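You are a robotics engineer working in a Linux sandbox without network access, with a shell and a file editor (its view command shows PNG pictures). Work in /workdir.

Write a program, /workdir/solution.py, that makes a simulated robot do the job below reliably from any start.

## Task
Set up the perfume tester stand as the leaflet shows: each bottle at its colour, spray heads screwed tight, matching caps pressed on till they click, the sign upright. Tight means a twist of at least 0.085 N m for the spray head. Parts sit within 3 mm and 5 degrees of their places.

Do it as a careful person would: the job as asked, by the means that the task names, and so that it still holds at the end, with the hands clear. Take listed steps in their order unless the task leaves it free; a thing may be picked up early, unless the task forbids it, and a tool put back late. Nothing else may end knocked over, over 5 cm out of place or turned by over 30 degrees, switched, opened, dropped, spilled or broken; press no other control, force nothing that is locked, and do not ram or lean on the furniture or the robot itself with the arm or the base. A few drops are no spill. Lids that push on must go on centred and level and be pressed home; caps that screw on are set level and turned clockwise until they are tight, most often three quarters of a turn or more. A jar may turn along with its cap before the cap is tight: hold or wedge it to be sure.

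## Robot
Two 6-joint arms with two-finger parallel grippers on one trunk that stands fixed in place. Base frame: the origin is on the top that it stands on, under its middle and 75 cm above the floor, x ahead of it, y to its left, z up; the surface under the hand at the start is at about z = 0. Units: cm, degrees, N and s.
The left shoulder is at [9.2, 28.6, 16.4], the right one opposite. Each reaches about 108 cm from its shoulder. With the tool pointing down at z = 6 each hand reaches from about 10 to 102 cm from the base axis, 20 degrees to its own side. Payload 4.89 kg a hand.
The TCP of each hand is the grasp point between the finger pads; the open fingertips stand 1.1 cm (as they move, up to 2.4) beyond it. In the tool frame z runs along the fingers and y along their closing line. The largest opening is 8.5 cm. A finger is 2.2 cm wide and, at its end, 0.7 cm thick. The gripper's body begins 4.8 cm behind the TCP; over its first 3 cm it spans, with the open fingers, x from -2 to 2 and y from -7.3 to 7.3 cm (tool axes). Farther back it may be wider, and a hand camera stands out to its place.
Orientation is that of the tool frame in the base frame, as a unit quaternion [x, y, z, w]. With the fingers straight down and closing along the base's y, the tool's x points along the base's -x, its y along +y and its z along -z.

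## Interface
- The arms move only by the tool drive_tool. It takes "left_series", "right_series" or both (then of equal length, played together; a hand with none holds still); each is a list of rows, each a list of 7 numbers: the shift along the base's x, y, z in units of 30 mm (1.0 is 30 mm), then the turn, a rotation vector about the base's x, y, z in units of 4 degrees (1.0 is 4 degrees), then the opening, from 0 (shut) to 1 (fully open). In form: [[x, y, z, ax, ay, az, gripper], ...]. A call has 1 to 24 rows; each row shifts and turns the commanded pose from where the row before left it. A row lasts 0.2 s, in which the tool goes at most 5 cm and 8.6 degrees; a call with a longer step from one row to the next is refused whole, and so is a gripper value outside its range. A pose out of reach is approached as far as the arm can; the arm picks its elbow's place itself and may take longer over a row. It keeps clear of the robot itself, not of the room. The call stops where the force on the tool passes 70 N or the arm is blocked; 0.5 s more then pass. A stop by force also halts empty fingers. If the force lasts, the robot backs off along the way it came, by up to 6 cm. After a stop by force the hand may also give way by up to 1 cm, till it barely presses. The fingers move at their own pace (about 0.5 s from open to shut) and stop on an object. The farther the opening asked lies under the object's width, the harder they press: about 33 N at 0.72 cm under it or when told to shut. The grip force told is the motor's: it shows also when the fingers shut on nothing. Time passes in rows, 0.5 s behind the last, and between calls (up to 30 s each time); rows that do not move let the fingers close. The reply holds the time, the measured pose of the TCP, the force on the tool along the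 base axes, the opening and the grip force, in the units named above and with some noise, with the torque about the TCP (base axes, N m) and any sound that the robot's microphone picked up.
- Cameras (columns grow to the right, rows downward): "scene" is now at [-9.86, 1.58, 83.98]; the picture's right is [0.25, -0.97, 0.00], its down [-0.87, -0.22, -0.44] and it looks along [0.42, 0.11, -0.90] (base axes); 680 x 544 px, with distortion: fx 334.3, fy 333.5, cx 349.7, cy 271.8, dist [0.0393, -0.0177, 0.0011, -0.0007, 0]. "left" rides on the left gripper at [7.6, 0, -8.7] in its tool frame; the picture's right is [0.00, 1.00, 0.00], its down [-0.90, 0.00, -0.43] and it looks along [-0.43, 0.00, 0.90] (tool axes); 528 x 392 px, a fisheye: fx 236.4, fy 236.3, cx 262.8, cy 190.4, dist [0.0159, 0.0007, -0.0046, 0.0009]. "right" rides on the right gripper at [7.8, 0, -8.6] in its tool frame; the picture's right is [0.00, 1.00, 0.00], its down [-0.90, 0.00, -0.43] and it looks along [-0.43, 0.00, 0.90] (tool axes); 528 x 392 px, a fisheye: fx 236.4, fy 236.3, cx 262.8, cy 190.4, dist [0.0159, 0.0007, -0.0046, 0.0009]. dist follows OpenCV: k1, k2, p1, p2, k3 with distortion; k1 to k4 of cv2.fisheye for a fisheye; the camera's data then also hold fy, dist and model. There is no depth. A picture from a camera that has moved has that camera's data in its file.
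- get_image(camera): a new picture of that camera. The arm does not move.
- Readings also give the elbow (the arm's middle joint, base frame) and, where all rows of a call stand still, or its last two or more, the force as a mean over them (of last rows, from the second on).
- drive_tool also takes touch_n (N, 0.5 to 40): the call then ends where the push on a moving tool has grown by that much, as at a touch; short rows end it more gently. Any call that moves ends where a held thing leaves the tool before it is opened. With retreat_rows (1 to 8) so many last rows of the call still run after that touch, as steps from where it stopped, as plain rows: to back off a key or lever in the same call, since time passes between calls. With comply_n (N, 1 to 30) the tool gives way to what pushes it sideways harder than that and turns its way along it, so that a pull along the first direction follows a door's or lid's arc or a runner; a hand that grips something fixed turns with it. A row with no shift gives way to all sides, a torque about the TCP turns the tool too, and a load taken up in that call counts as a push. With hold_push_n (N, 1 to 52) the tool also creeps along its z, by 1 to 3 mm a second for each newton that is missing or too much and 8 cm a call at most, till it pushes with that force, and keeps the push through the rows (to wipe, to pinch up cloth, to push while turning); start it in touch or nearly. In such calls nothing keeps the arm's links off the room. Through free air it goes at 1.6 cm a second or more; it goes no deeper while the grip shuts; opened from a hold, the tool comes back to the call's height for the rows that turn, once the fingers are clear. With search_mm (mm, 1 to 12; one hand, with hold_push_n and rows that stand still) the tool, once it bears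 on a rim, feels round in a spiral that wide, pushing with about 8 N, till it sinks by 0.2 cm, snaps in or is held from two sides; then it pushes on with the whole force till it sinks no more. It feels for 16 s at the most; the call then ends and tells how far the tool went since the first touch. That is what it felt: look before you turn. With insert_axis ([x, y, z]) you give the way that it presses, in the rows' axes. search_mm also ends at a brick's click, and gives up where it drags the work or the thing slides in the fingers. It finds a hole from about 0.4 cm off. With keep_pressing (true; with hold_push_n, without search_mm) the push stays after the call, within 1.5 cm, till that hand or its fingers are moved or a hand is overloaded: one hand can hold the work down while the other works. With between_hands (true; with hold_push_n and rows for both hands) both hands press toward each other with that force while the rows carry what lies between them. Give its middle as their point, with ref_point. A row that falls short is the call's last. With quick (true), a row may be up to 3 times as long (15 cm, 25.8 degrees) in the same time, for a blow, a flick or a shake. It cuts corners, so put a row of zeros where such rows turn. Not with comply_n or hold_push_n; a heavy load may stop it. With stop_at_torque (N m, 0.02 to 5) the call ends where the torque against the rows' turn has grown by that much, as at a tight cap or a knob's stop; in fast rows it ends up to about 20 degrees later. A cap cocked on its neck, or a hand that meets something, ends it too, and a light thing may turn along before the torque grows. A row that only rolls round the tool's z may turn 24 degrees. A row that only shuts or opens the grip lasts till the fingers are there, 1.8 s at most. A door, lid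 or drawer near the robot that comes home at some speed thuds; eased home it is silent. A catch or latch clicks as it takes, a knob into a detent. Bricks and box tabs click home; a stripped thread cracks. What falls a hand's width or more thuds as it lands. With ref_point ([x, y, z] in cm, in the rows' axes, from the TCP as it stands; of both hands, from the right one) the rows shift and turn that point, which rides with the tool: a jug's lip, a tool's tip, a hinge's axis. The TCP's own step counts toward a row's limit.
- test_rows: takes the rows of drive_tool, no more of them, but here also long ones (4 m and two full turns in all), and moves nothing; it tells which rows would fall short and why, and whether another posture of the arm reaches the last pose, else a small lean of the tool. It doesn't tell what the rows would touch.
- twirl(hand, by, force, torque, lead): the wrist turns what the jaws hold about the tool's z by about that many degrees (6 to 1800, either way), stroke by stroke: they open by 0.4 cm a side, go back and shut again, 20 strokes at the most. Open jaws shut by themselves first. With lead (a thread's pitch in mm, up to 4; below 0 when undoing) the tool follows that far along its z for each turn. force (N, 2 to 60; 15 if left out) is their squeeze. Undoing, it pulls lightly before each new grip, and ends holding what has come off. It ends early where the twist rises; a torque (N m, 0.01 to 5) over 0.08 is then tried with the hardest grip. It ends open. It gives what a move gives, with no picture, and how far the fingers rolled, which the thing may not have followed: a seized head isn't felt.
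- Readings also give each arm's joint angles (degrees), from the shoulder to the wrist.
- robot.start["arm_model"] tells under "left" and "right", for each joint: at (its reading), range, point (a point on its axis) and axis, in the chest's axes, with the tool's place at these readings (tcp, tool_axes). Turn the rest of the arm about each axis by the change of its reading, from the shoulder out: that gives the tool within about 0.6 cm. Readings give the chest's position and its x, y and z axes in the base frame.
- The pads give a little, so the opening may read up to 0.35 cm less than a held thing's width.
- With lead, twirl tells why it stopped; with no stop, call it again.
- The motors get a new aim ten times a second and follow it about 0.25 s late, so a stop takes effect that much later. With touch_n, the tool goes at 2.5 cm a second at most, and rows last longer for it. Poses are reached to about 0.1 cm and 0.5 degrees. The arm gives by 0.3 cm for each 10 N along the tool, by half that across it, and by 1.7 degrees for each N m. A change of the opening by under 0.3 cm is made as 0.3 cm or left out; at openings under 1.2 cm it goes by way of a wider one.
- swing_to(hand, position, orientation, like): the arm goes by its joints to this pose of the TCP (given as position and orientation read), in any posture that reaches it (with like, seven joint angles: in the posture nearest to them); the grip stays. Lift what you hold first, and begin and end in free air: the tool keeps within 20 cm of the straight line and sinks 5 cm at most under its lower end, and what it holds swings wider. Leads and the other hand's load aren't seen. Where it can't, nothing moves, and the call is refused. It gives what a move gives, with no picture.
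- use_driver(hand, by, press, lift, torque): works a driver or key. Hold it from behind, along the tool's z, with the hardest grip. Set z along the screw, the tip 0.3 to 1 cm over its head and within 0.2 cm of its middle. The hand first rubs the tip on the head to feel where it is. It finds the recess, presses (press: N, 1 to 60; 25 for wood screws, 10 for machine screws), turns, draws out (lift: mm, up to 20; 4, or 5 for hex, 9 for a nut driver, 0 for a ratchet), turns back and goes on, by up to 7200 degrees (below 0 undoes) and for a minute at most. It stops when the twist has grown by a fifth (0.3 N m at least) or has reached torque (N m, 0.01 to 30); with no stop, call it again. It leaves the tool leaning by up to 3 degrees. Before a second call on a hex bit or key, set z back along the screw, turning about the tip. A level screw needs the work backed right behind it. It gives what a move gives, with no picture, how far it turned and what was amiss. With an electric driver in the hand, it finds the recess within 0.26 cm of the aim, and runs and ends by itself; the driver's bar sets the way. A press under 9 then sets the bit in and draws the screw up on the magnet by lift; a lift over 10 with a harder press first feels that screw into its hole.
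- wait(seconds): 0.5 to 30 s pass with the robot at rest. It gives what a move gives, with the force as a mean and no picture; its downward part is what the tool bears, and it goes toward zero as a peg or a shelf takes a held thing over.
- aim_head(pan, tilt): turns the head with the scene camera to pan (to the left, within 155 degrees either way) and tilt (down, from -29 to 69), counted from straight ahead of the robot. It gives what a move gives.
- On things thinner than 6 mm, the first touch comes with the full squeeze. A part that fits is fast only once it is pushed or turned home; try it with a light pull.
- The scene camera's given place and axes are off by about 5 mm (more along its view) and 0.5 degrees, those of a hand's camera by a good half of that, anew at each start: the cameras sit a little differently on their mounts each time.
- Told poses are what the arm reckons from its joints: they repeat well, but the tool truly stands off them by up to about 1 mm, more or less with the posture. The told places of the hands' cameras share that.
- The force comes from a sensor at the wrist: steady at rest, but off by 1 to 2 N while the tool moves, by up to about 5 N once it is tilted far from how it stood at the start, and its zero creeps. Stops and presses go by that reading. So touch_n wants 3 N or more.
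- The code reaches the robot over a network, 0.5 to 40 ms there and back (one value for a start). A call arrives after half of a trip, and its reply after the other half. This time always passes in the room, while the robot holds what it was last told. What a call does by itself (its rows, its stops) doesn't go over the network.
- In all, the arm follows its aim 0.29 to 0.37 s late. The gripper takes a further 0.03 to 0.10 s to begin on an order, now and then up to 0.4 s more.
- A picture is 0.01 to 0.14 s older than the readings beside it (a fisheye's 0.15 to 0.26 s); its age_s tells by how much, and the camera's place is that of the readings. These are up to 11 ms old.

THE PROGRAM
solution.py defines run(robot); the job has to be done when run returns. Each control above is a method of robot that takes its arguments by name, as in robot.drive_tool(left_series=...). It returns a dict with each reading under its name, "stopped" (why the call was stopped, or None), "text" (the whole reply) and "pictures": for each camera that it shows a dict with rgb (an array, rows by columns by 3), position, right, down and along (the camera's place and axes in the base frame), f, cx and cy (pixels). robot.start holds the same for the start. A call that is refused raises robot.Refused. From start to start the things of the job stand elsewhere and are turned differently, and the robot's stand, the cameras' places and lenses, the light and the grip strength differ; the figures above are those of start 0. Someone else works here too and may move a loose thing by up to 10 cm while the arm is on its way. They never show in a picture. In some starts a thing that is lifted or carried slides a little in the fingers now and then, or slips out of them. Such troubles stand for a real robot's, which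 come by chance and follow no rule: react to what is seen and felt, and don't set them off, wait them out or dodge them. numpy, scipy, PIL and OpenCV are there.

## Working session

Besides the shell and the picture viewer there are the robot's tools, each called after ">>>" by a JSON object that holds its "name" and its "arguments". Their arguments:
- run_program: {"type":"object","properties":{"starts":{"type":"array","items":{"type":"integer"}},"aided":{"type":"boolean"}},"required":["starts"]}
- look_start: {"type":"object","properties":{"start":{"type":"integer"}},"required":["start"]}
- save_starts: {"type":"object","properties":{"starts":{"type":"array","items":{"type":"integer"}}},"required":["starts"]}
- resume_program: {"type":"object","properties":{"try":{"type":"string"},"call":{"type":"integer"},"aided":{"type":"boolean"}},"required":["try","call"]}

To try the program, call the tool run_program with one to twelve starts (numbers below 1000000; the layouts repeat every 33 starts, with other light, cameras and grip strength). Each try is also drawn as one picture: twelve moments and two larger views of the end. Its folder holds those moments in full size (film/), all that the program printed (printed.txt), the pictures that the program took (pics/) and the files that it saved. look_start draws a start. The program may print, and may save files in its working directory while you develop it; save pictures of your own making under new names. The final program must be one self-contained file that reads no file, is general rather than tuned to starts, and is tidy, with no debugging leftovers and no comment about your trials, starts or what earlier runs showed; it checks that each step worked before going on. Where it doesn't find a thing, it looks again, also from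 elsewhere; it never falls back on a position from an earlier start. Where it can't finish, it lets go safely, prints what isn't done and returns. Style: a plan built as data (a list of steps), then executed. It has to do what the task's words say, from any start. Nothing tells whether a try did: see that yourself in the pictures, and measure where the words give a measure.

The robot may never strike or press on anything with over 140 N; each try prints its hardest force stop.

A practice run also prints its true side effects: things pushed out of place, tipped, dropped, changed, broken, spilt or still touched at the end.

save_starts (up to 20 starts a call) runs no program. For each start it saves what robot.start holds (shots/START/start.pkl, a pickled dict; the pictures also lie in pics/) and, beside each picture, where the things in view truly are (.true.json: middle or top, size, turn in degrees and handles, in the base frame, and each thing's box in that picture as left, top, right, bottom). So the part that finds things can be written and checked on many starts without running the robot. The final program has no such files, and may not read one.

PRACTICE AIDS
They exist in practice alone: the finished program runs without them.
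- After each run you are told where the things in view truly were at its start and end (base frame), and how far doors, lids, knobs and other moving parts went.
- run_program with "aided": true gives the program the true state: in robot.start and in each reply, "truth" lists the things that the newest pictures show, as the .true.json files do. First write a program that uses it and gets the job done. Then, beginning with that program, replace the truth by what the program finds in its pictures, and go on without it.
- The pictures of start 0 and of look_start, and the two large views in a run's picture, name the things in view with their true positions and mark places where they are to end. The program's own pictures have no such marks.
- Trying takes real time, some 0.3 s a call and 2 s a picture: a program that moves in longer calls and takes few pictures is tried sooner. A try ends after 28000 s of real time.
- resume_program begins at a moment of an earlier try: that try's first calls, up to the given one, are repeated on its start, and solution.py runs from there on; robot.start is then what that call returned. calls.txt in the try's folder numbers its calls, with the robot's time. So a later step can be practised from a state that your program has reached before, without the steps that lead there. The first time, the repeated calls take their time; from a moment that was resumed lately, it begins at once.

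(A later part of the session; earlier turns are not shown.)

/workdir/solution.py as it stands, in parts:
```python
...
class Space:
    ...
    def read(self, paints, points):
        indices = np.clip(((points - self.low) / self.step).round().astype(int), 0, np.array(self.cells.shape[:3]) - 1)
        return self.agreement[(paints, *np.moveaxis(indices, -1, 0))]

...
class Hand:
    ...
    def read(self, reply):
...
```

>>> {"name": "run_program", "arguments": {"starts": [2013,2014,2016,2017,2019,2020,2023,2025,2026,2028,2029,2031]}}

```text
start 2013: the program ran to its end; ended at 989 s after 357 calls; force stops 0; side effects: none; picture: runs/038_start2013/film.png
truly, at the start (base frame, cm): tester stand middle [27.5, -17.6, 1.8], turned -179.0 degrees; pink rose tester middle [28.0, 20.4, 4.6], turned -90.0 degrees; yellow lemon tester middle [28.0, 34.8, 4.6], turned -90.0 degrees; blue ocean tester middle [28.0, 13.2, 4.6], turned -90.0 degrees; green mint tester middle [28.0, 27.6, 4.6], turned -90.0 degrees; scent sign middle [40.5, 31.0, 8.3], turned -90.0 degrees; spray head middle [32.5, 44.0, 1.2], turned -168.0 degrees; pink tester cap middle [22.9, 26.6, 2.7], turned 102.0 degrees; spray head middle [34.8, 27.6, 5.0], turned -90.0 degrees; yellow tester cap middle [20.0, 10.7, 2.7], turned 35.0 degrees; spray head middle [34.8, 20.4, 5.0], turned -90.0 degrees; blue tester cap middle [21.3, 34.8, 2.7], turned -90.0 degrees; spray head middle [38.5, 14.1, 2.0], turned -6.0 degrees; green tester cap middle [22.6, 21.1, 2.7], turned 126.0 degrees; perfume bottle trigger middle [66.2, -13.8, 2.9], turned to -0.0 degrees (shut 0.0, open 16.0); perfume spray bottle middle [62.9, -20.7, 2.9], turned 173.0 degrees
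truly, at the end (base frame, cm): tester stand middle [27.5, -17.6, 1.8], turned -179.0 degrees; pink rose tester middle [37.1, -16.4, 5.0], turned -179.0 degrees; yellow lemon tester middle [30.6, -16.4, 5.0], turned -89.0 degrees; blue ocean tester middle [24.3, -16.5, 5.0], turned -88.0 degrees; green mint tester middle [17.9, -16.6, 5.0], turned -88.0 degrees; scent sign middle [27.5, -21.9, 9.1], turned -179.0 degrees; pink tester cap middle [37.1, -16.4, 9.3], turned 108.0 degrees; yellow tester cap middle [30.6, -16.4, 9.3], turned 21.0 degrees; blue tester cap middle [24.3, -16.5, 9.3], turned 51.0 degrees; green tester cap middle [17.9, -16.6, 9.3], turned 87.0 degrees; tester stand leaflet middle [55.6, 15.4, 13.3], turned -87.0 degrees; folded sweatshirt middle [87.4, 28.6, 13.8], turned -101.0 degrees
truly, parts that move: perfume bottle trigger turns from 0 (shut) to 16 (open) degrees: -0 at the start, -0 to -0 on the way, -0 at the end
The tester stand is set up.

start 2014: the program ran to its end; ended at 1398 s after 553 calls; force stops 0; side effects: none; picture: runs/038_start2014/film.png
truly, at the start (base frame, cm): tester stand middle [29.1, -10.3, 1.8], turned -105.0 degrees; pink rose tester middle [28.0, 20.4, 4.6], turned -90.0 degrees; yellow lemon tester middle [29.2, 44.1, 1.8], turned -87.0 degrees; blue ocean tester middle [31.4, 12.3, 4.6], turned 12.0 degrees; green mint tester middle [29.4, 26.0, 4.6], turned 65.0 degrees; scent sign middle [40.6, 31.0, 8.3], turned -90.0 degrees; spray head middle [34.0, 38.4, 4.8], turned -101.0 degrees; pink tester cap middle [21.5, 26.4, 2.7], turned 81.0 degrees; spray head middle [34.8, 27.6, 5.0], turned -90.0 degrees; yellow tester cap middle [20.2, 6.1, 1.6], turned -171.0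 degrees; spray head middle [34.8, 20.4, 5.0], turned -90.0 degrees; blue tester cap middle [22.8, 38.4, 2.7], turned -180.0 degrees; spray head middle [37.3, 10.8, 2.0], turned 147.0 degrees; green tester cap middle [19.8, 19.2, 2.7], turned 57.0 degrees; perfume bottle trigger middle [66.2, -13.8, 2.9], turned to -0.0 degrees (shut 0.0, open 16.0); perfume spray bottle middle [62.9, -20.7, 2.9], turned 173.0 degrees
truly, at the end (base frame, cm): tester stand middle [29.1, -10.3, 1.8], turned -105.0 degrees; pink rose tester middle [30.3, -0.7, 5.0], turned -13.0 degrees; yellow lemon tester middle [28.7, -6.9, 5.0], turned -105.0 degrees; blue ocean tester middle [27.1, -13.1, 5.0], turned -104.0 degrees; green mint tester middle [25.5, -19.3, 5.0], turned -13.0 degrees; scent sign middle [33.5, -11.4, 9.1], turned -105.0 degrees; pink tester cap middle [30.3, -0.7, 9.3], turned 44.0 degrees; yellow tester cap middle [28.7, -6.9, 9.3], turned -107.0 degrees; blue tester cap middle [27.1, -13.1, 9.3], turned 149.0 degrees; green tester cap middle [25.5, -19.3, 9.3], turned 19.0 degrees; tester stand leaflet middle [55.3, 16.0, 13.3], turned -89.0 degrees
truly, parts that move: perfume bottle trigger turns from 0 (shut) to 16 (open) degrees: -0 at the start, -0 to -0 on the way, -0 at the end
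seat the yellow bottle: there is no room to grasp the yellow bottle
seat the yellow bottle: there is no room to grasp the yellow bottle
seat the yellow bottle: the yellow bottle isn't where it was
seat the pink spray head: the spray head won't go into its place
seat the green spray head: the spray head slipped out of the fingers
The tester stand is set up.

start 2016: the program ran to its end; ended at 1059 s after 411 calls; force stops 0; side effects: none; picture: runs/038_start2016/film.png
truly, at the start (base frame, cm): tester stand middle [29.3, -9.6, 1.8], turned -55.0 degrees; pink rose tester middle [28.0, 20.4, 4.6], turned -90.0 degrees; yellow lemon tester middle [28.0, 34.8, 4.6], turned -90.0 degrees; blue ocean tester middle [28.0, 13.2, 4.6], turned -90.0 degrees; green mint tester middle [30.0, 28.8, 4.6], turned 28.0 degrees; scent sign middle [40.5, 31.0, 8.3], turned -90.0 degrees; spray head middle [34.5, 41.2, 1.1], turned -37.0 degrees; pink tester cap middle [21.3, 27.6, 2.7], turned -90.0 degrees; spray head middle [34.8, 27.6, 5.0], turned -90.0 degrees; yellow tester cap middle [21.3, 13.2, 2.7], turned -90.0 degrees; spray head middle [37.7, 18.3, 2.0], turned 169.0 degrees; blue tester cap middle [25.3, 40.1, 1.9], turned -107.0 degrees; spray head middle [38.2, 13.5, 2.0], turned 169.0 degrees; green tester cap middle [20.2, 21.8, 2.7], turned 162.0 degrees; tester stand leaflet middle [56.0, 15.0, 13.3], turned -90.0 degrees; perfume bottle trigger middle [66.2, -13.8, 2.9], turned to -0.0 degrees (shut 0.0, open 16.0)
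truly, at the end (base frame, cm): tester stand middle [29.3, -9.6, 1.8], turned -55.0 degrees; pink rose tester middle [22.9, -2.4, 5.0], turned -144.0 degrees; yellow lemon tester middle [26.6, -7.6, 5.0], turned -144.0 degrees; blue ocean tester middle [30.2, -12.9, 5.0], turned -145.0 degrees; green mint tester middle [33.9, -18.1, 5.0], turned -54.0 degrees; scent sign middle [33.1, -7.0, 9.1], turned -55.0 degrees; pink tester cap middle [22.9, -2.4, 9.3], turned -89.0 degrees; yellow tester cap middle [26.6, -7.6, 9.3], turned -127.0 degrees; blue tester cap middle [30.2, -12.9, 9.3], turned -172.0 degrees; green tester cap middle [33.9, -18.1, 9.3], turned 124.0 degrees; tester stand leaflet middle [56.0, 15.0, 13.3], turned -90.0 degrees; folded sweatshirt middle [87.4, 28.6, 13.8], turned -101.0 degrees
truly, parts that move: perfume bottle trigger turns from 0 (shut) to 16 (open) degrees: -0 at the start, -0 to -0 on the way, -0 at the end
seat the yellow bottle: the yellow bottle slipped out of the fingers
seat the green cap: the green cap isn't where it was
The tester stand is set up.

start 2017: the program ran to its end; ended at 1055 s after 374 calls; force stops 0; side effects: none; picture: runs/038_start2017/film.png
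truly, at the start (base frame, cm): tester stand middle [28.5, -9.3, 1.8], turned -29.0 degrees; pink rose tester middle [28.0, 20.4, 4.6], turned -90.0 degrees; yellow lemon tester middle [28.7, 38.2, 4.6], turned 153.0 degrees; blue ocean tester middle [28.0, 13.2, 4.6], turned -90.0 degrees; green mint tester middle [26.3, 30.0, 4.6], turned 79.0 degrees; scent sign middle [40.5, 31.0, 8.3], turned -90.0 degrees; spray head middle [37.0, 39.5, 1.2], turned -108.0 degrees; pink tester cap middle [21.3, 27.6, 2.7], turned -90.0 degrees; spray head middle [34.8, 27.6, 5.0], turned -90.0 degrees; yellow tester cap middle [18.6, 6.9, 1.9], turned 72.0 degrees; spray head middle [38.0, 21.2, 2.0], turned 20.0 degrees; blue tester cap middle [21.3, 34.8, 2.7], turned -90.0 degrees; spray head middle [37.7, 9.4, 2.0], turned 103.0 degrees; green tester cap middle [21.3, 20.4, 2.7], turned -90.0 degrees; tester stand leaflet middle [55.3, 14.8, 13.3], turned -92.0 degrees; perfume bottle trigger middle [66.2, -13.8, 2.9], turned to -0.0 degrees (shut 0.0, open 16.0)
truly, at the end (base frame, cm): tester stand middle [28.5, -9.3, 1.8], turned -29.0 degrees; pink rose tester middle [19.6, -5.8, 5.0], turned -119.0 degrees; yellow lemon tester middle [25.1, -8.8, 5.0], turned 62.0 degrees; blue ocean tester middle [30.7, -11.9, 5.0], turned -119.0 degrees; green mint tester middle [36.3, -15.0, 5.0], turned 62.0 degrees; scent sign middle [30.5, -5.6, 9.1], turned -29.0 degrees; pink tester cap middle [19.6, -5.8, 9.3], turned -150.0 degrees; yellow tester cap middle [25.1, -8.8, 9.3], turned 67.0 degrees; blue tester cap middle [30.7, -11.9, 9.3], turned 57.0 degrees; green tester cap middle [36.3, -15.0, 9.3], turned -115.0 degrees; tester stand leaflet middle [55.3, 14.8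, 13.3], turned -92.0 degrees; folded sweatshirt middle [87.4, 28.6, 13.8], turned -101.0 degrees
truly, parts that move: perfume bottle trigger turns from 0 (shut) to 16 (open) degrees: -0 at the start, -0 to -0 on the way, -0 at the end
The tester stand is set up.

start 2019: the program ran to its end; ended at 1317 s after 587 calls; force stops 0; side effects: none; picture: runs/038_start2019/film.png
truly, at the start (base frame, cm): tester stand middle [32.4, -9.9, 1.8], turned 90.0 degrees; pink rose tester middle [26.3, 22.3, 4.6], turned -10.0 degrees; yellow lemon tester middle [29.0, 33.6, 4.6], turned 149.0 degrees; blue ocean tester middle [28.0, 13.2, 4.6], turned -90.0 degrees; green mint tester middle [28.0, 27.6, 4.6], turned -90.0 degrees; scent sign middle [40.5, 31.0, 8.3], turned -90.0 degrees; spray head middle [34.4, 43.1, 1.2], turned 149.0 degrees; pink tester cap middle [21.3, 27.6, 2.7], turned -90.0 degrees; spray head middle [34.8, 27.6, 5.0], turned -90.0 degrees; yellow tester cap middle [21.3, 10.5, 2.7], turned -27.0 degrees; spray head middle [34.8, 20.4, 5.0], turned -90.0 degrees; blue tester cap middle [24.7, 40.4, 2.3], turned -10.0 degrees; spray head middle [39.3, 18.6, 2.0], turned -35.0 degrees; green tester cap middle [21.3, 20.4, 2.7], turned -90.0 degrees; perfume bottle trigger middle [66.2, -13.8, 2.9], turned to -0.0 degrees (shut 0.0, open 16.0); perfume spray bottle middle [62.9, -20.7, 2.9], turned 173.0 degrees
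truly, at the end (base frame, cm): tester stand middle [32.3, -9.9, 1.8], turned 90.0 degrees; pink rose tester middle [33.5, -19.5, 5.0], turned 1.0 degrees; yellow lemon tester middle [33.5, -13.1, 5.0], turned 2.0 degrees; blue ocean tester middle [33.5, -6.7, 5.0], turned -179.0 degrees; green mint tester middle [33.5, -0.4, 5.0], turned -180.0 degrees; scent sign middle [28.0, -9.9, 9.1], turned 90.0 degrees; pink tester cap middle [33.5, -19.5, 9.3], turned -142.0 degrees; yellow tester cap middle [33.5, -13.1, 9.3], turned -27.0 degrees; blue tester cap middle [33.5, -6.7, 9.3], turned 26.0 degrees; green tester cap middle [33.5, -0.4, 9.3], turned -113.0 degrees; tester stand leaflet middle [55.3, 17.6, 13.3], turned -91.0 degrees; folded sweatshirt middle [87.4, 28.6, 13.8], turned -101.0 degrees
truly, parts that move: perfume bottle trigger turns from 0 (shut) to 16 (open) degrees: -0 at the start, -0 to -0 on the way, -0 at the end
seat the blue spray head: the stand isn't where it was
seat the blue cap: the blue cap isn't where it was
check: not all is in its place
check: not all is in its place
check: not all is in its place
check: not all is in its place
check: not all is in its place
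check: not all is in its place
Not done: seat the sign, straighten the sign, check

start 2020: the program ran to its end; ended at 1008 s after 353 calls; force stops 0; side effects: none; picture: runs/038_start2020/film.png
truly, at the start (base frame, cm): tester stand middle [29.0, -12.2, 1.8], turned -159.0 degrees; pink rose tester middle [26.7, 20.0, 4.6], turned -15.0 degrees; yellow lemon tester middle [29.2, 44.7, 1.8], turned -105.0 degrees; blue ocean tester middle [28.0, 13.2, 4.6], turned -90.0 degrees; green mint tester middle [27.3, 31.6, 4.6], turned -105.0 degrees; scent sign middle [40.5, 31.0, 8.3], turned -90.0 degrees; spray head middle [43.5, 46.0, 1.2], turned 16.0 degrees; pink tester cap middle [21.3, 27.6, 2.7], turned -90.0 degrees; spray head middle [34.8, 27.6, 5.0], turned -90.0 degrees; yellow tester cap middle [21.3, 13.2, 2.7], turned -90.0 degrees; spray head middle [34.8, 20.4, 5.0], turned -90.0 degrees; blue tester cap middle [21.3, 34.8, 2.7], turned -90.0 degrees; spray head middle [38.0, 14.8, 2.0], turned 11.0 degrees; green tester cap middle [21.3, 20.4, 2.7], turned -90.0 degrees; tester stand leaflet middle [55.6, 16.3, 13.3], turned -92.0 degrees; perfume bottle trigger middle [66.2, -13.8, 2.9], turned to -0.0 degrees (shut 0.0, open 16.0)
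truly, at the end (base frame, cm): tester stand middle [29.0, -12.1, 1.8], turned -159.0 degrees; pink rose tester middle [37.6, -7.6, 5.0], turned -69.0 degrees; yellow lemon tester middle [31.6, -9.8, 5.0], turned 111.0 degrees; blue ocean tester middle [25.6, -12.1, 5.0], turned -159.0 degrees; green mint tester middle [19.6, -14.3, 5.0], turned -159.0 degrees; scent sign middle [30.5, -16.0, 9.1], turned -159.0 degrees; pink tester cap middle [37.6, -7.6, 9.3], turned -111.0 degrees; yellow tester cap middle [31.6, -9.8, 9.3], turned -107.0 degrees; blue tester cap middle [25.6, -12.1, 9.3], turned 54.0 degrees; green tester cap middle [19.6, -14.3, 9.3], turned -142.0 degrees; tester stand leaflet middle [55.6, 16.3, 13.3], turned -92.0 degrees
truly, parts that move: perfume bottle trigger turns from 0 (shut) to 16 (open) degrees: -0 at the start, -0 to -0 on the way, -0 at the end
The tester stand is set up.

start 2023: the program ran to its end; ended at 1190 s after 454 calls; force stops 0; side effects: none; picture: runs/038_start2023/film.png
truly, at the start (base frame, cm): tester stand middle [28.9, -6.9, 1.8], turned -82.0 degrees; pink rose tester middle [29.8, 22.0, 4.6], turned 5.0 degrees; yellow lemon tester middle [29.6, 45.0, 1.8], turned 16.0 degrees; blue ocean tester middle [28.0, 13.2, 4.6], turned -90.0 degrees; green mint tester middle [28.0, 27.6, 4.6], turned -90.0 degrees; scent sign middle [40.5, 31.0, 8.3], turned -90.0 degrees; spray head middle [38.1, 44.0, 1.2], turned 10.0 degrees; pink tester cap middle [21.3, 27.6, 2.7], turned -90.0 degrees; spray head middle [34.8, 27.6, 5.0], turned -90.0 degrees; yellow tester cap middle [21.3, 13.2, 2.7], turned -90.0 degrees; spray head middle [37.2, 19.3, 2.0], turned 171.0 degrees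; blue tester cap middle [24.7, 42.1, 1.6], turned -173.0 degrees; spray head middle [32.4, 14.2, 2.0], turned -9.0 degrees; green tester cap middle [24.6, 21.3, 2.7], turned 167.0 degrees; tester stand leaflet middle [55.1, 16.6, 13.3], turned -92.0 degrees; tester parts board middle [30.5, 24.0, 2.9], turned -90.0 degrees
truly, at the end (base frame, cm): tester stand middle [28.9, -6.9, 1.8], turned -82.0 degrees; pink rose tester middle [26.3, 2.4, 5.0], turned 8.0 degrees; yellow lemon tester middle [27.3, -4.0, 5.0], turned 99.0 degrees; blue ocean tester middle [28.2, -10.3, 5.0], turned -172.0 degrees; green mint tester middle [29.1, -16.6, 5.0], turned -172.0 degrees; scent sign middle [33.0, -6.4, 9.1], turned -82.0 degrees; pink tester cap middle [26.3, 2.4, 9.3], turned -132.0 degrees; yellow tester cap middle [27.3, -4.0, 9.3], turned -103.0 degrees; blue tester cap middle [28.2, -10.3, 9.3], turned 108.0 degrees; green tester cap middle [29.1, -16.6, 9.3], turned 135.0 degrees; tester stand leaflet middle [55.1, 16.6, 13.3], turned -92.0 degrees; folded sweatshirt middle [87.4, 28.6, 13.8], turned -101.0 degrees
truly, parts that move: perfume bottle trigger turns from 0 (shut) to 16 (open) degrees: -0 at the start, -0 to -0 on the way, -0 at the end
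seat the yellow spray head: the spray head isn't where it was
The tester stand is set up.

start 2025: the program ran to its end; ended at 1044 s after 392 calls; force stops 0; side effects: none; picture: runs/038_start2025/film.png
truly, at the start (base frame, cm): tester stand middle [27.5, -10.6, 1.8], turned -51.0 degrees; pink rose tester middle [28.0, 20.4, 4.6], turned -90.0 degrees; yellow lemon tester middle [26.1, 33.1, 4.6], turned -116.0 degrees; blue ocean tester middle [29.7, 10.1, 4.6], turned -65.0 degrees; green mint tester middle [28.0, 27.6, 4.6], turned -90.0 degrees; scent sign middle [40.5, 31.0, 8.3], turned -90.0 degrees; spray head middle [37.1, 40.3, 1.2], turned 94.0 degrees; pink tester cap middle [21.3, 27.6, 2.7], turned -90.0 degrees; spray head middle [34.8, 27.6, 5.0], turned -90.0 degrees; yellow tester cap middle [19.1, 13.1, 2.7], turned 103.0 degrees; spray head middle [34.8, 20.4, 5.0], turned -90.0 degrees; blue tester cap middle [20.6, 42.6, 1.6], turned -177.0 degrees; spray head middle [38.7, 7.5, 1.2], turned -104.0 degrees; green tester cap middle [21.3, 20.4, 2.7], turned -90.0 degrees; tester stand leaflet middle [54.7, 15.5, 13.3], turned -91.0 degrees; perfume bottle trigger middle [66.2, -13.8, 2.9], turned to -0.0 degrees (shut 0.0, open 16.0)
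truly, at the end (base frame, cm): tester stand middle [27.5, -10.6, 1.8], turned -51.0 degrees; pink rose tester middle [20.6, -3.8, 5.0], turned -141.0 degrees; yellow lemon tester middle [24.6, -8.8, 5.0], turned -51.0 degrees; blue ocean tester middle [28.6, -13.8, 5.0], turned -141.0 degrees; green mint tester middle [32.6, -18.8, 5.0], turned -141.0 degrees; scent sign middle [30.8, -7.9, 9.1], turned -51.0 degrees; pink tester cap middle [20.6, -3.8, 9.3], turned -131.0 degrees; yellow tester cap middle [24.6, -8.8, 9.3], turned 85.0 degrees; blue tester cap middle [28.6, -13.8, 9.3], turned 22.0 degrees; green tester cap middle [32.6, -18.8, 9.3], turned -119.0 degrees; tester stand leaflet middle [54.7, 15.5, 13.3], turned -91.0 degrees
truly, parts that move: perfume bottle trigger turns from 0 (shut) to 16 (open) degrees: -0 at the start, -0 to -0 on the way, -0 at the end
The tester stand is set up.

start 2026: the program ran to its end; ended at 1169 s after 446 calls; force stops 0; side effects: none; picture: runs/038_start2026/film.png
truly, at the start (base frame, cm): tester stand middle [27.6, -13.9, 1.8], turned 22.0 degrees; pink rose tester middle [28.0, 20.4, 4.6], turned -90.0 degrees; yellow lemon tester middle [31.5, 44.3, 1.8], turned -104.0 degrees; blue ocean tester middle [28.0, 13.2, 4.6], turned -90.0 degrees; green mint tester middle [27.3, 30.2, 4.6], turned -115.0 degrees; scent sign middle [40.5, 31.0, 8.3], turned -90.0 degrees; spray head middle [35.0, 39.3, 1.2], turned 110.0 degrees; pink tester cap middle [21.3, 27.6, 2.7], turned -90.0 degrees; spray head middle [34.8, 27.6, 5.0], turned -90.0 degrees; yellow tester cap middle [21.3, 13.2, 2.7], turned -90.0 degrees; spray head middle [34.8, 20.4, 5.0], turned -90.0 degrees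; blue tester cap middle [24.0, 42.0, 1.6], turned 166.0 degrees; spray head middle [31.8, 16.0, 2.0], turned 6.0 degrees; green tester cap middle [18.7, 20.4, 2.7], turned 165.0 degrees; tester stand leaflet middle [56.0, 15.8, 13.3], turned -89.0 degrees; perfume bottle trigger middle [66.2, -13.8, 2.9], turned to -0.0 degrees (shut 0.0, open 16.0)
truly, at the end (base frame, cm): tester stand middle [27.6, -13.9, 1.8], turned 22.0 degrees; pink rose tester middle [19.1, -18.7, 5.0], turned -158.0 degrees; yellow lemon tester middle [25.1, -16.2, 5.0], turned -157.0 degrees; blue ocean tester middle [31.0, -13.8, 5.0], turned -157.0 degrees; green mint tester middle [36.9, -11.4, 5.0], turned -67.0 degrees; scent sign middle [25.9, -10.0, 9.1], turned 22.0 degrees; pink tester cap middle [19.1, -18.7, 9.3], turned -135.0 degrees; yellow tester cap middle [25.1, -16.2, 9.3], turned -102.0 degrees; blue tester cap middle [31.0, -13.8, 9.3], turned -37.0 degrees; green tester cap middle [36.9, -11.4, 9.3], turned 139.0 degrees; tester stand leaflet middle [56.0, 15.8, 13.3], turned -89.0 degrees; folded sweatshirt middle [87.4, 28.6, 13.8], turned -101.0 degrees
truly, parts that move: perfume bottle trigger turns from 0 (shut) to 16 (open) degrees: -0 at the start, -0 to -0 on the way, -0 at the end
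seat the pink bottle: the pink bottle slipped out of the fingers
seat the pink bottle: the left hand was stopped: stopped in row 2 (left hand): the held thing left the tool; the commanded pose is now the measured one
seat the blue spray head: the spray head slipped out of the fingers
The tester stand is set up.

start 2028: the program ran to its end; ended at 1078 s after 414 calls; force stops 0; side effects: none; picture: runs/038_start2028/film.png
truly, at the start (base frame, cm): tester stand middle [25.6, -11.2, 1.8], turned -100.0 degrees; pink rose tester middle [27.3, 20.1, 4.6], turned -90.0 degrees; yellow lemon tester middle [27.3, 34.5, 4.6], turned -90.0 degrees; blue ocean tester middle [26.1, 12.5, 4.6], turned 122.0 degrees; green mint tester middle [27.3, 27.3, 4.6], turned -90.0 degrees; scent sign middle [39.8, 30.7, 8.3], turned -90.0 degrees; spray head middle [38.2, 41.2, 1.0], turned -17.0 degrees; pink tester cap middle [20.6, 27.3, 2.7], turned -90.0 degrees; spray head middle [34.1, 27.3, 5.0], turned -90.0 degrees; yellow tester cap middle [20.6, 12.9, 2.7], turned -90.0 degrees; spray head middle [37.0, 19.8, 2.0], turned 5.0 degrees; blue tester cap middle [20.6, 34.5, 2.7], turned -90.0 degrees; spray head middle [32.1, 8.5, 2.0], turned -158.0 degrees; green tester cap middle [20.6, 20.1, 2.7], turned -90.0 degrees; tester stand leaflet middle [55.9, 18.5, 13.3], turned -88.0 degrees; tester parts board middle [29.8, 23.7, 2.9], turned -90.0 degrees
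truly, at the end (base frame, cm): tester stand middle [25.6, -11.2, 1.8], turned -100.0 degrees; pink rose tester middle [26.1, -1.6, 5.0], turned -100.0 degrees; yellow lemon tester middle [25.0, -7.9, 5.0], turned 171.0 degrees; blue ocean tester middle [23.9, -14.2, 5.0], turned 80.0 degrees; green mint tester middle [22.7, -20.5, 5.0], turned 170.0 degrees; scent sign middle [29.9, -12.0, 9.1], turned -100.0 degrees; pink tester cap middle [26.1, -1.6, 9.3], turned -129.0 degrees; yellow tester cap middle [25.0, -7.9, 9.3], turned -103.0 degrees; blue tester cap middle [23.9, -14.2, 9.3], turned 54.0 degrees; green tester cap middle [22.7, -20.5, 9.4], turned -129.0 degrees; tester stand leaflet middle [55.9, 18.5, 13.3], turned -88.0 degrees; folded sweatshirt middle [87.4, 28.6, 13.8], turned -101.0 degrees
truly, parts that move: perfume bottle trigger turns from 0 (shut) to 16 (open) degrees: -0 at the start, -0 to -0 on the way, -0 at the end
seat the green spray head: there is no clear way for the spray head
The tester stand is set up.

start 2029: the program ran to its end; ended at 1084 s after 392 calls; force stops 0; side effects: none; picture: runs/038_start2029/film.png
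truly, at the start (base frame, cm): tester stand middle [32.4, -6.8, 1.8], turned -58.0 degrees; pink rose tester middle [28.0, 20.4, 4.6], turned -90.0 degrees; yellow lemon tester middle [28.0, 34.8, 4.6], turned -90.0 degrees; blue ocean tester middle [28.0, 13.2, 4.6], turned -90.0 degrees; green mint tester middle [28.0, 27.6, 4.6], turned -90.0 degrees; scent sign middle [40.5, 31.0, 8.3], turned -90.0 degrees; spray head middle [37.5, 34.4, 2.0], turned -178.0 degrees; pink tester cap middle [21.3, 27.6, 2.7], turned -90.0 degrees; spray head middle [34.8, 27.6, 5.0], turned -90.0 degrees; yellow tester cap middle [21.3, 13.2, 2.7], turned -90.0 degrees; spray head middle [38.2, 22.0, 2.0], turned -18.0 degrees; blue tester cap middle [21.2, 37.9, 2.7], turned 83.0 degrees; spray head middle [34.8, 13.2, 5.0], turned -90.0 degrees; green tester cap middle [21.8, 17.8, 2.7], turned 94.0 degrees; tester stand leaflet middle [56.0, 15.0, 13.3], turned -90.0 degrees; perfume bottle trigger middle [66.2, -13.8, 2.9], turned to -0.0 degrees (shut 0.0, open 16.0)
truly, at the end (base frame, cm): tester stand middle [32.4, -6.8, 1.8], turned -58.0 degrees; pink rose tester middle [26.3, 0.7, 5.0], turned -148.0 degrees; yellow lemon tester middle [29.7, -4.7, 5.0], turned -147.0 degrees; blue ocean tester middle [33.1, -10.2, 5.0], turned -148.0 degrees; green mint tester middle [36.4, -15.6, 5.0], turned -148.0 degrees; scent sign middle [36.1, -4.5, 9.1], turned -58.0 degrees; pink tester cap middle [26.3, 0.7, 9.3], turned -122.0 degrees; yellow tester cap middle [29.7, -4.7, 9.3], turned -66.0 degrees; blue tester cap middle [33.1, -10.2, 9.3], turned 64.0 degrees; green tester cap middle [36.4, -15.6, 9.3], turned 68.0 degrees; tester stand leaflet middle [56.0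, 15.0, 13.3], turned -90.0 degrees; folded sweatshirt middle [87.4, 28.6, 13.8], turned -101.0 degrees
truly, parts that move: perfume bottle trigger turns from 0 (shut) to 16 (open) degrees: -0 at the start, -0 to -0 on the way, -0 at the end
seat the blue spray head: the fingers shut to 0.0 cm on the spray head
The tester stand is set up.

start 2031: the program ran to its end; ended at 1134 s after 425 calls; force stops 0; side effects: none; picture: runs/038_start2031/film.png
truly, at the start (base frame, cm): tester stand middle [30.0, -14.1, 1.8], turned 19.0 degrees; pink rose tester middle [27.7, 19.1, 4.6], turned -9.0 degrees; yellow lemon tester middle [27.3, 38.2, 4.6], turned 100.0 degrees; blue ocean tester middle [27.8, 4.3, 1.8], turned -118.0 degrees; green mint tester middle [28.0, 27.6, 4.6], turned -90.0 degrees; scent sign middle [40.5, 31.0, 8.3], turned -90.0 degrees; spray head middle [37.7, 32.6, 2.0], turned 0.0 degrees; pink tester cap middle [21.3, 27.6, 2.7], turned -90.0 degrees; spray head middle [34.8, 27.6, 5.0], turned -90.0 degrees; yellow tester cap middle [20.9, 10.9, 2.7], turned -39.0 degrees; spray head middle [37.4, 20.4, 2.0], turned -1.0 degrees; blue tester cap middle [21.3, 34.8, 2.7], turned -90.0 degrees; spray head middle [38.3, 7.3, 1.1], turned -121.0 degrees; green tester cap middle [21.3, 20.4, 2.7], turned -90.0 degrees; tester stand leaflet middle [56.0, 15.0, 13.3], turned -90.0 degrees; perfume bottle trigger middle [66.2, -13.8, 2.9], turned to -0.0 degrees (shut 0.0, open 16.0)
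truly, at the end (base frame, cm): tester stand middle [30.0, -14.1, 1.8], turned 19.0 degrees; pink rose tester middle [21.4, -18.5, 5.0], turned -71.0 degrees; yellow lemon tester middle [27.4, -16.3, 5.0], turned 20.0 degrees; blue ocean tester middle [33.4, -14.2, 5.0], turned -159.0 degrees; green mint tester middle [39.5, -12.0, 5.0], turned -70.0 degrees; scent sign middle [28.5, -10.0, 9.1], turned 20.0 degrees; pink tester cap middle [21.4, -18.5, 9.3], turned -128.0 degrees; yellow tester cap middle [27.4, -16.3, 9.3], turned -45.0 degrees; blue tester cap middle [33.4, -14.2, 9.3], turned 55.0 degrees; green tester cap middle [39.5, -12.0, 9.3], turned -103.0 degrees; tester stand leaflet middle [56.0, 15.0, 13.3], turned -90.0 degrees
truly, parts that move: perfume bottle trigger turns from 0 (shut) to 16 (open) degrees: -0 at the start, -0 to -0 on the way, -0 at the end
The tester stand is set up.
```

```bash
cd /workdir; cmp solution.py dev/final_v2.py && echo same; ls runs/038_start2019/pics | tail -12; ls runs/038_start2019/pics | wc -l; python - <<'EOF'
import re
s=open('dev/verify.py').read()
D='''D={2013:((27.5,-17.6,-179),[(37.1,-16.4,-179),(30.6,-16.4,-89),(24.3,-16.5,-88),(17.9,-16.6,-88)],(27.5,-21.9)),
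2014:((29.1,-10.3,-105),[(30.3,-0.7,-13),(28.7,-6.9,-105),(27.1,-13.1,-104),(25.5,-19.3,-13)],(33.5,-11.4)),
2016:((29.3,-9.6,-55),[(22.9,-2.4,-144),(26.6,-7.6,-144),(30.2,-12.9,-145),(33.9,-18.1,-54)],(33.1,-7.0)),
2017:((28.5,-9.3,-29),[(19.6,-5.8,-119),(25.1,-8.8,62),(30.7,-11.9,-119),(36.3,-15,62)],(30.5,-5.6)),
2019:((32.3,-9.9,90),[(33.5,-19.5,1),(33.5,-13.1,2),(33.5,-6.7,-179),(33.5,-0.4,-180)],(28,-9.9)),
2020:((29,-12.1,-159),[(37.6,-7.6,-69),(31.6,-9.8,111),(25.6,-12.1,-159),(19.6,-14.3,-159)],(30.5,-16)),
2023:((28.9,-6.9,-82),[(26.3,2.4,8),(27.3,-4,99),(28.2,-10.3,-172),(29.1,-16.6,-172)],(33,-6.4)),
2025:((27.5,-10.6,-51),[(20.6,-3.8,-141),(24.6,-8.8,-51),(28.6,-13.8,-141),(32.6,-18.8,-141)],(30.8,-7.9)),
2026:((27.6,-13.9,22),[(19.1,-18.7,-158),(25.1,-16.2,-157),(31,-13.8,-157),(36.9,-11.4,-67)],(25.9,-10)),
2028:((25.6,-11.2,-100),[(26.1,-1.6,-100),(25,-7.9,171),(23.9,-14.2,80),(22.7,-20.5,170)],(29.9,-12)),
2029:((32.4,-6.8,-58),[(26.3,0.7,-148),(29.7,-4.7,-147),(33.1,-10.2,-148),(36.4,-15.6,-148)],(36.1,-4.5)),
2031:((30,-14.1,19),[(21.4,-18.5,-71),(27.4,-16.3,20),(33.4,-14.2,-159),(39.5,-12,-70)],(28.5,-10))}
'''
exec(s[:s.index('D={')]+D+s[s.index('for k,'):])
EOF
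cat dev/mont.py | head -20
```

```text
same
627_left.json
627_left.png
629_left.json
629_left.png
631_left.json
631_left.png
634_left.json
634_left.png
636_left.json
636_left.png
638_left.json
638_left.png
322
2013 bottles mm [1.7, 1.0, 0.5, 0.4] deg [0, 0, 1, 1] sign mm [ 0.8 -1. ]
2014 bottles mm [1.3, 0.7, 0.2, 0.6] deg [2, 0, 1, 2] sign mm [-0.8  1.3]
2016 bottles mm [0.9, 1.4, 0.5, 0.9] deg [1, 1, 0, 1] sign mm [0.5 2. ]
2017 bottles mm [1.3, 0.2, 0.2, 0.2] deg [0, 1, 0, 1] sign mm [-0.4 -1.9]
2019 bottles mm [0.0, 0.0, 0.0, 1.0] deg [1, 2, 1, 0] sign mm [-0. -1.]
2020 bottles mm [0.9, 0.5, 0.3, 1.2] deg [0, 0, 0, 0] sign mm [-0.  -2.2]
2023 bottles mm [0.9, 1.1, 0.8, 0.6] deg [0, 1, 0, 0] sign mm [ 0.8 -2.7]
2025 bottles mm [1.2, 0.8, 0.5, 0.2] deg [0, 0, 0, 0] sign mm [-0.2 -1.4]
2026 bottles mm [1.0, 0.2, 0.2, 0.5] deg [0, 1, 1, 1] sign mm [-1.2 -1.5]
2028 bottles mm [0.6, 0.7, 0.7, 0.7] deg [0, 1, 0, 0] sign mm [ 0.4 -0.3]
2029 bottles mm [0.1, 0.3, 0.5, 0.7] deg [0, 1, 0, 0] sign mm [ 0.1 -0.4]
2031 bottles mm [1.6, 0.4, 0.2, 1.1] deg [0, 1, 2, 1] sign mm [-0.8 -0.4]
import cv2,sys,numpy as np
def mont(ims,cols=2,s=2.0,out='/workdir/view/a.png'):
    ims=[cv2.resize(i,None,fx=s,fy=s,interpolation=cv2.INTER_CUBIC) if s!=1 else i for i in ims]
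    H=max(i.shape[0] for i in ims); W=max(i.shape[1] for i in ims)
    rows=(len(ims)+cols-1)//cols
    o=np.zeros((rows*H,cols*W,3),np.uint8)
    for k,i in enumerate(ims): o[k//cols*H:k//cols*H+i.shape[0],k%cols*W:k%cols*W+i.shape[1]]=i
    cv2.imwrite(out,o)
```

```bash
cd /workdir; ls; ls runs | tail -20; cat runs/038_start2019/printed.txt | tail -40; ls runs/038_start2019/pics | tail -30
```

```text
dev
pics
runs
shots
solution.py
src
start0
view
035_start201
035_start208
036_start194
036_start201
036_start249
037_start194
037_start201
037_start215
038_start2013
038_start2014
038_start2016
038_start2017
038_start2019
038_start2020
038_start2023
038_start2025
038_start2026
038_start2028
038_start2029
038_start2031
seat the blue spray head: the stand isn't where it was
seat the blue cap: the blue cap isn't where it was
check: not all is in its place
check: not all is in its place
check: not all is in its place
check: not all is in its place
check: not all is in its place
check: not all is in its place
Not done: seat the sign, straighten the sign, check
607_left.json
607_left.png
609_left.json
609_left.png
611_left.json
611_left.png
613_left.json
613_left.png
615_left.json
615_left.png
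617_left.json
617_left.png
619_left.json
619_left.png
622_left.json
622_left.png
625_left.json
625_left.png
627_left.json
627_left.png
629_left.json
629_left.png
631_left.json
631_left.png
634_left.json
634_left.png
636_left.json
636_left.png
638_left.json
638_left.png
```

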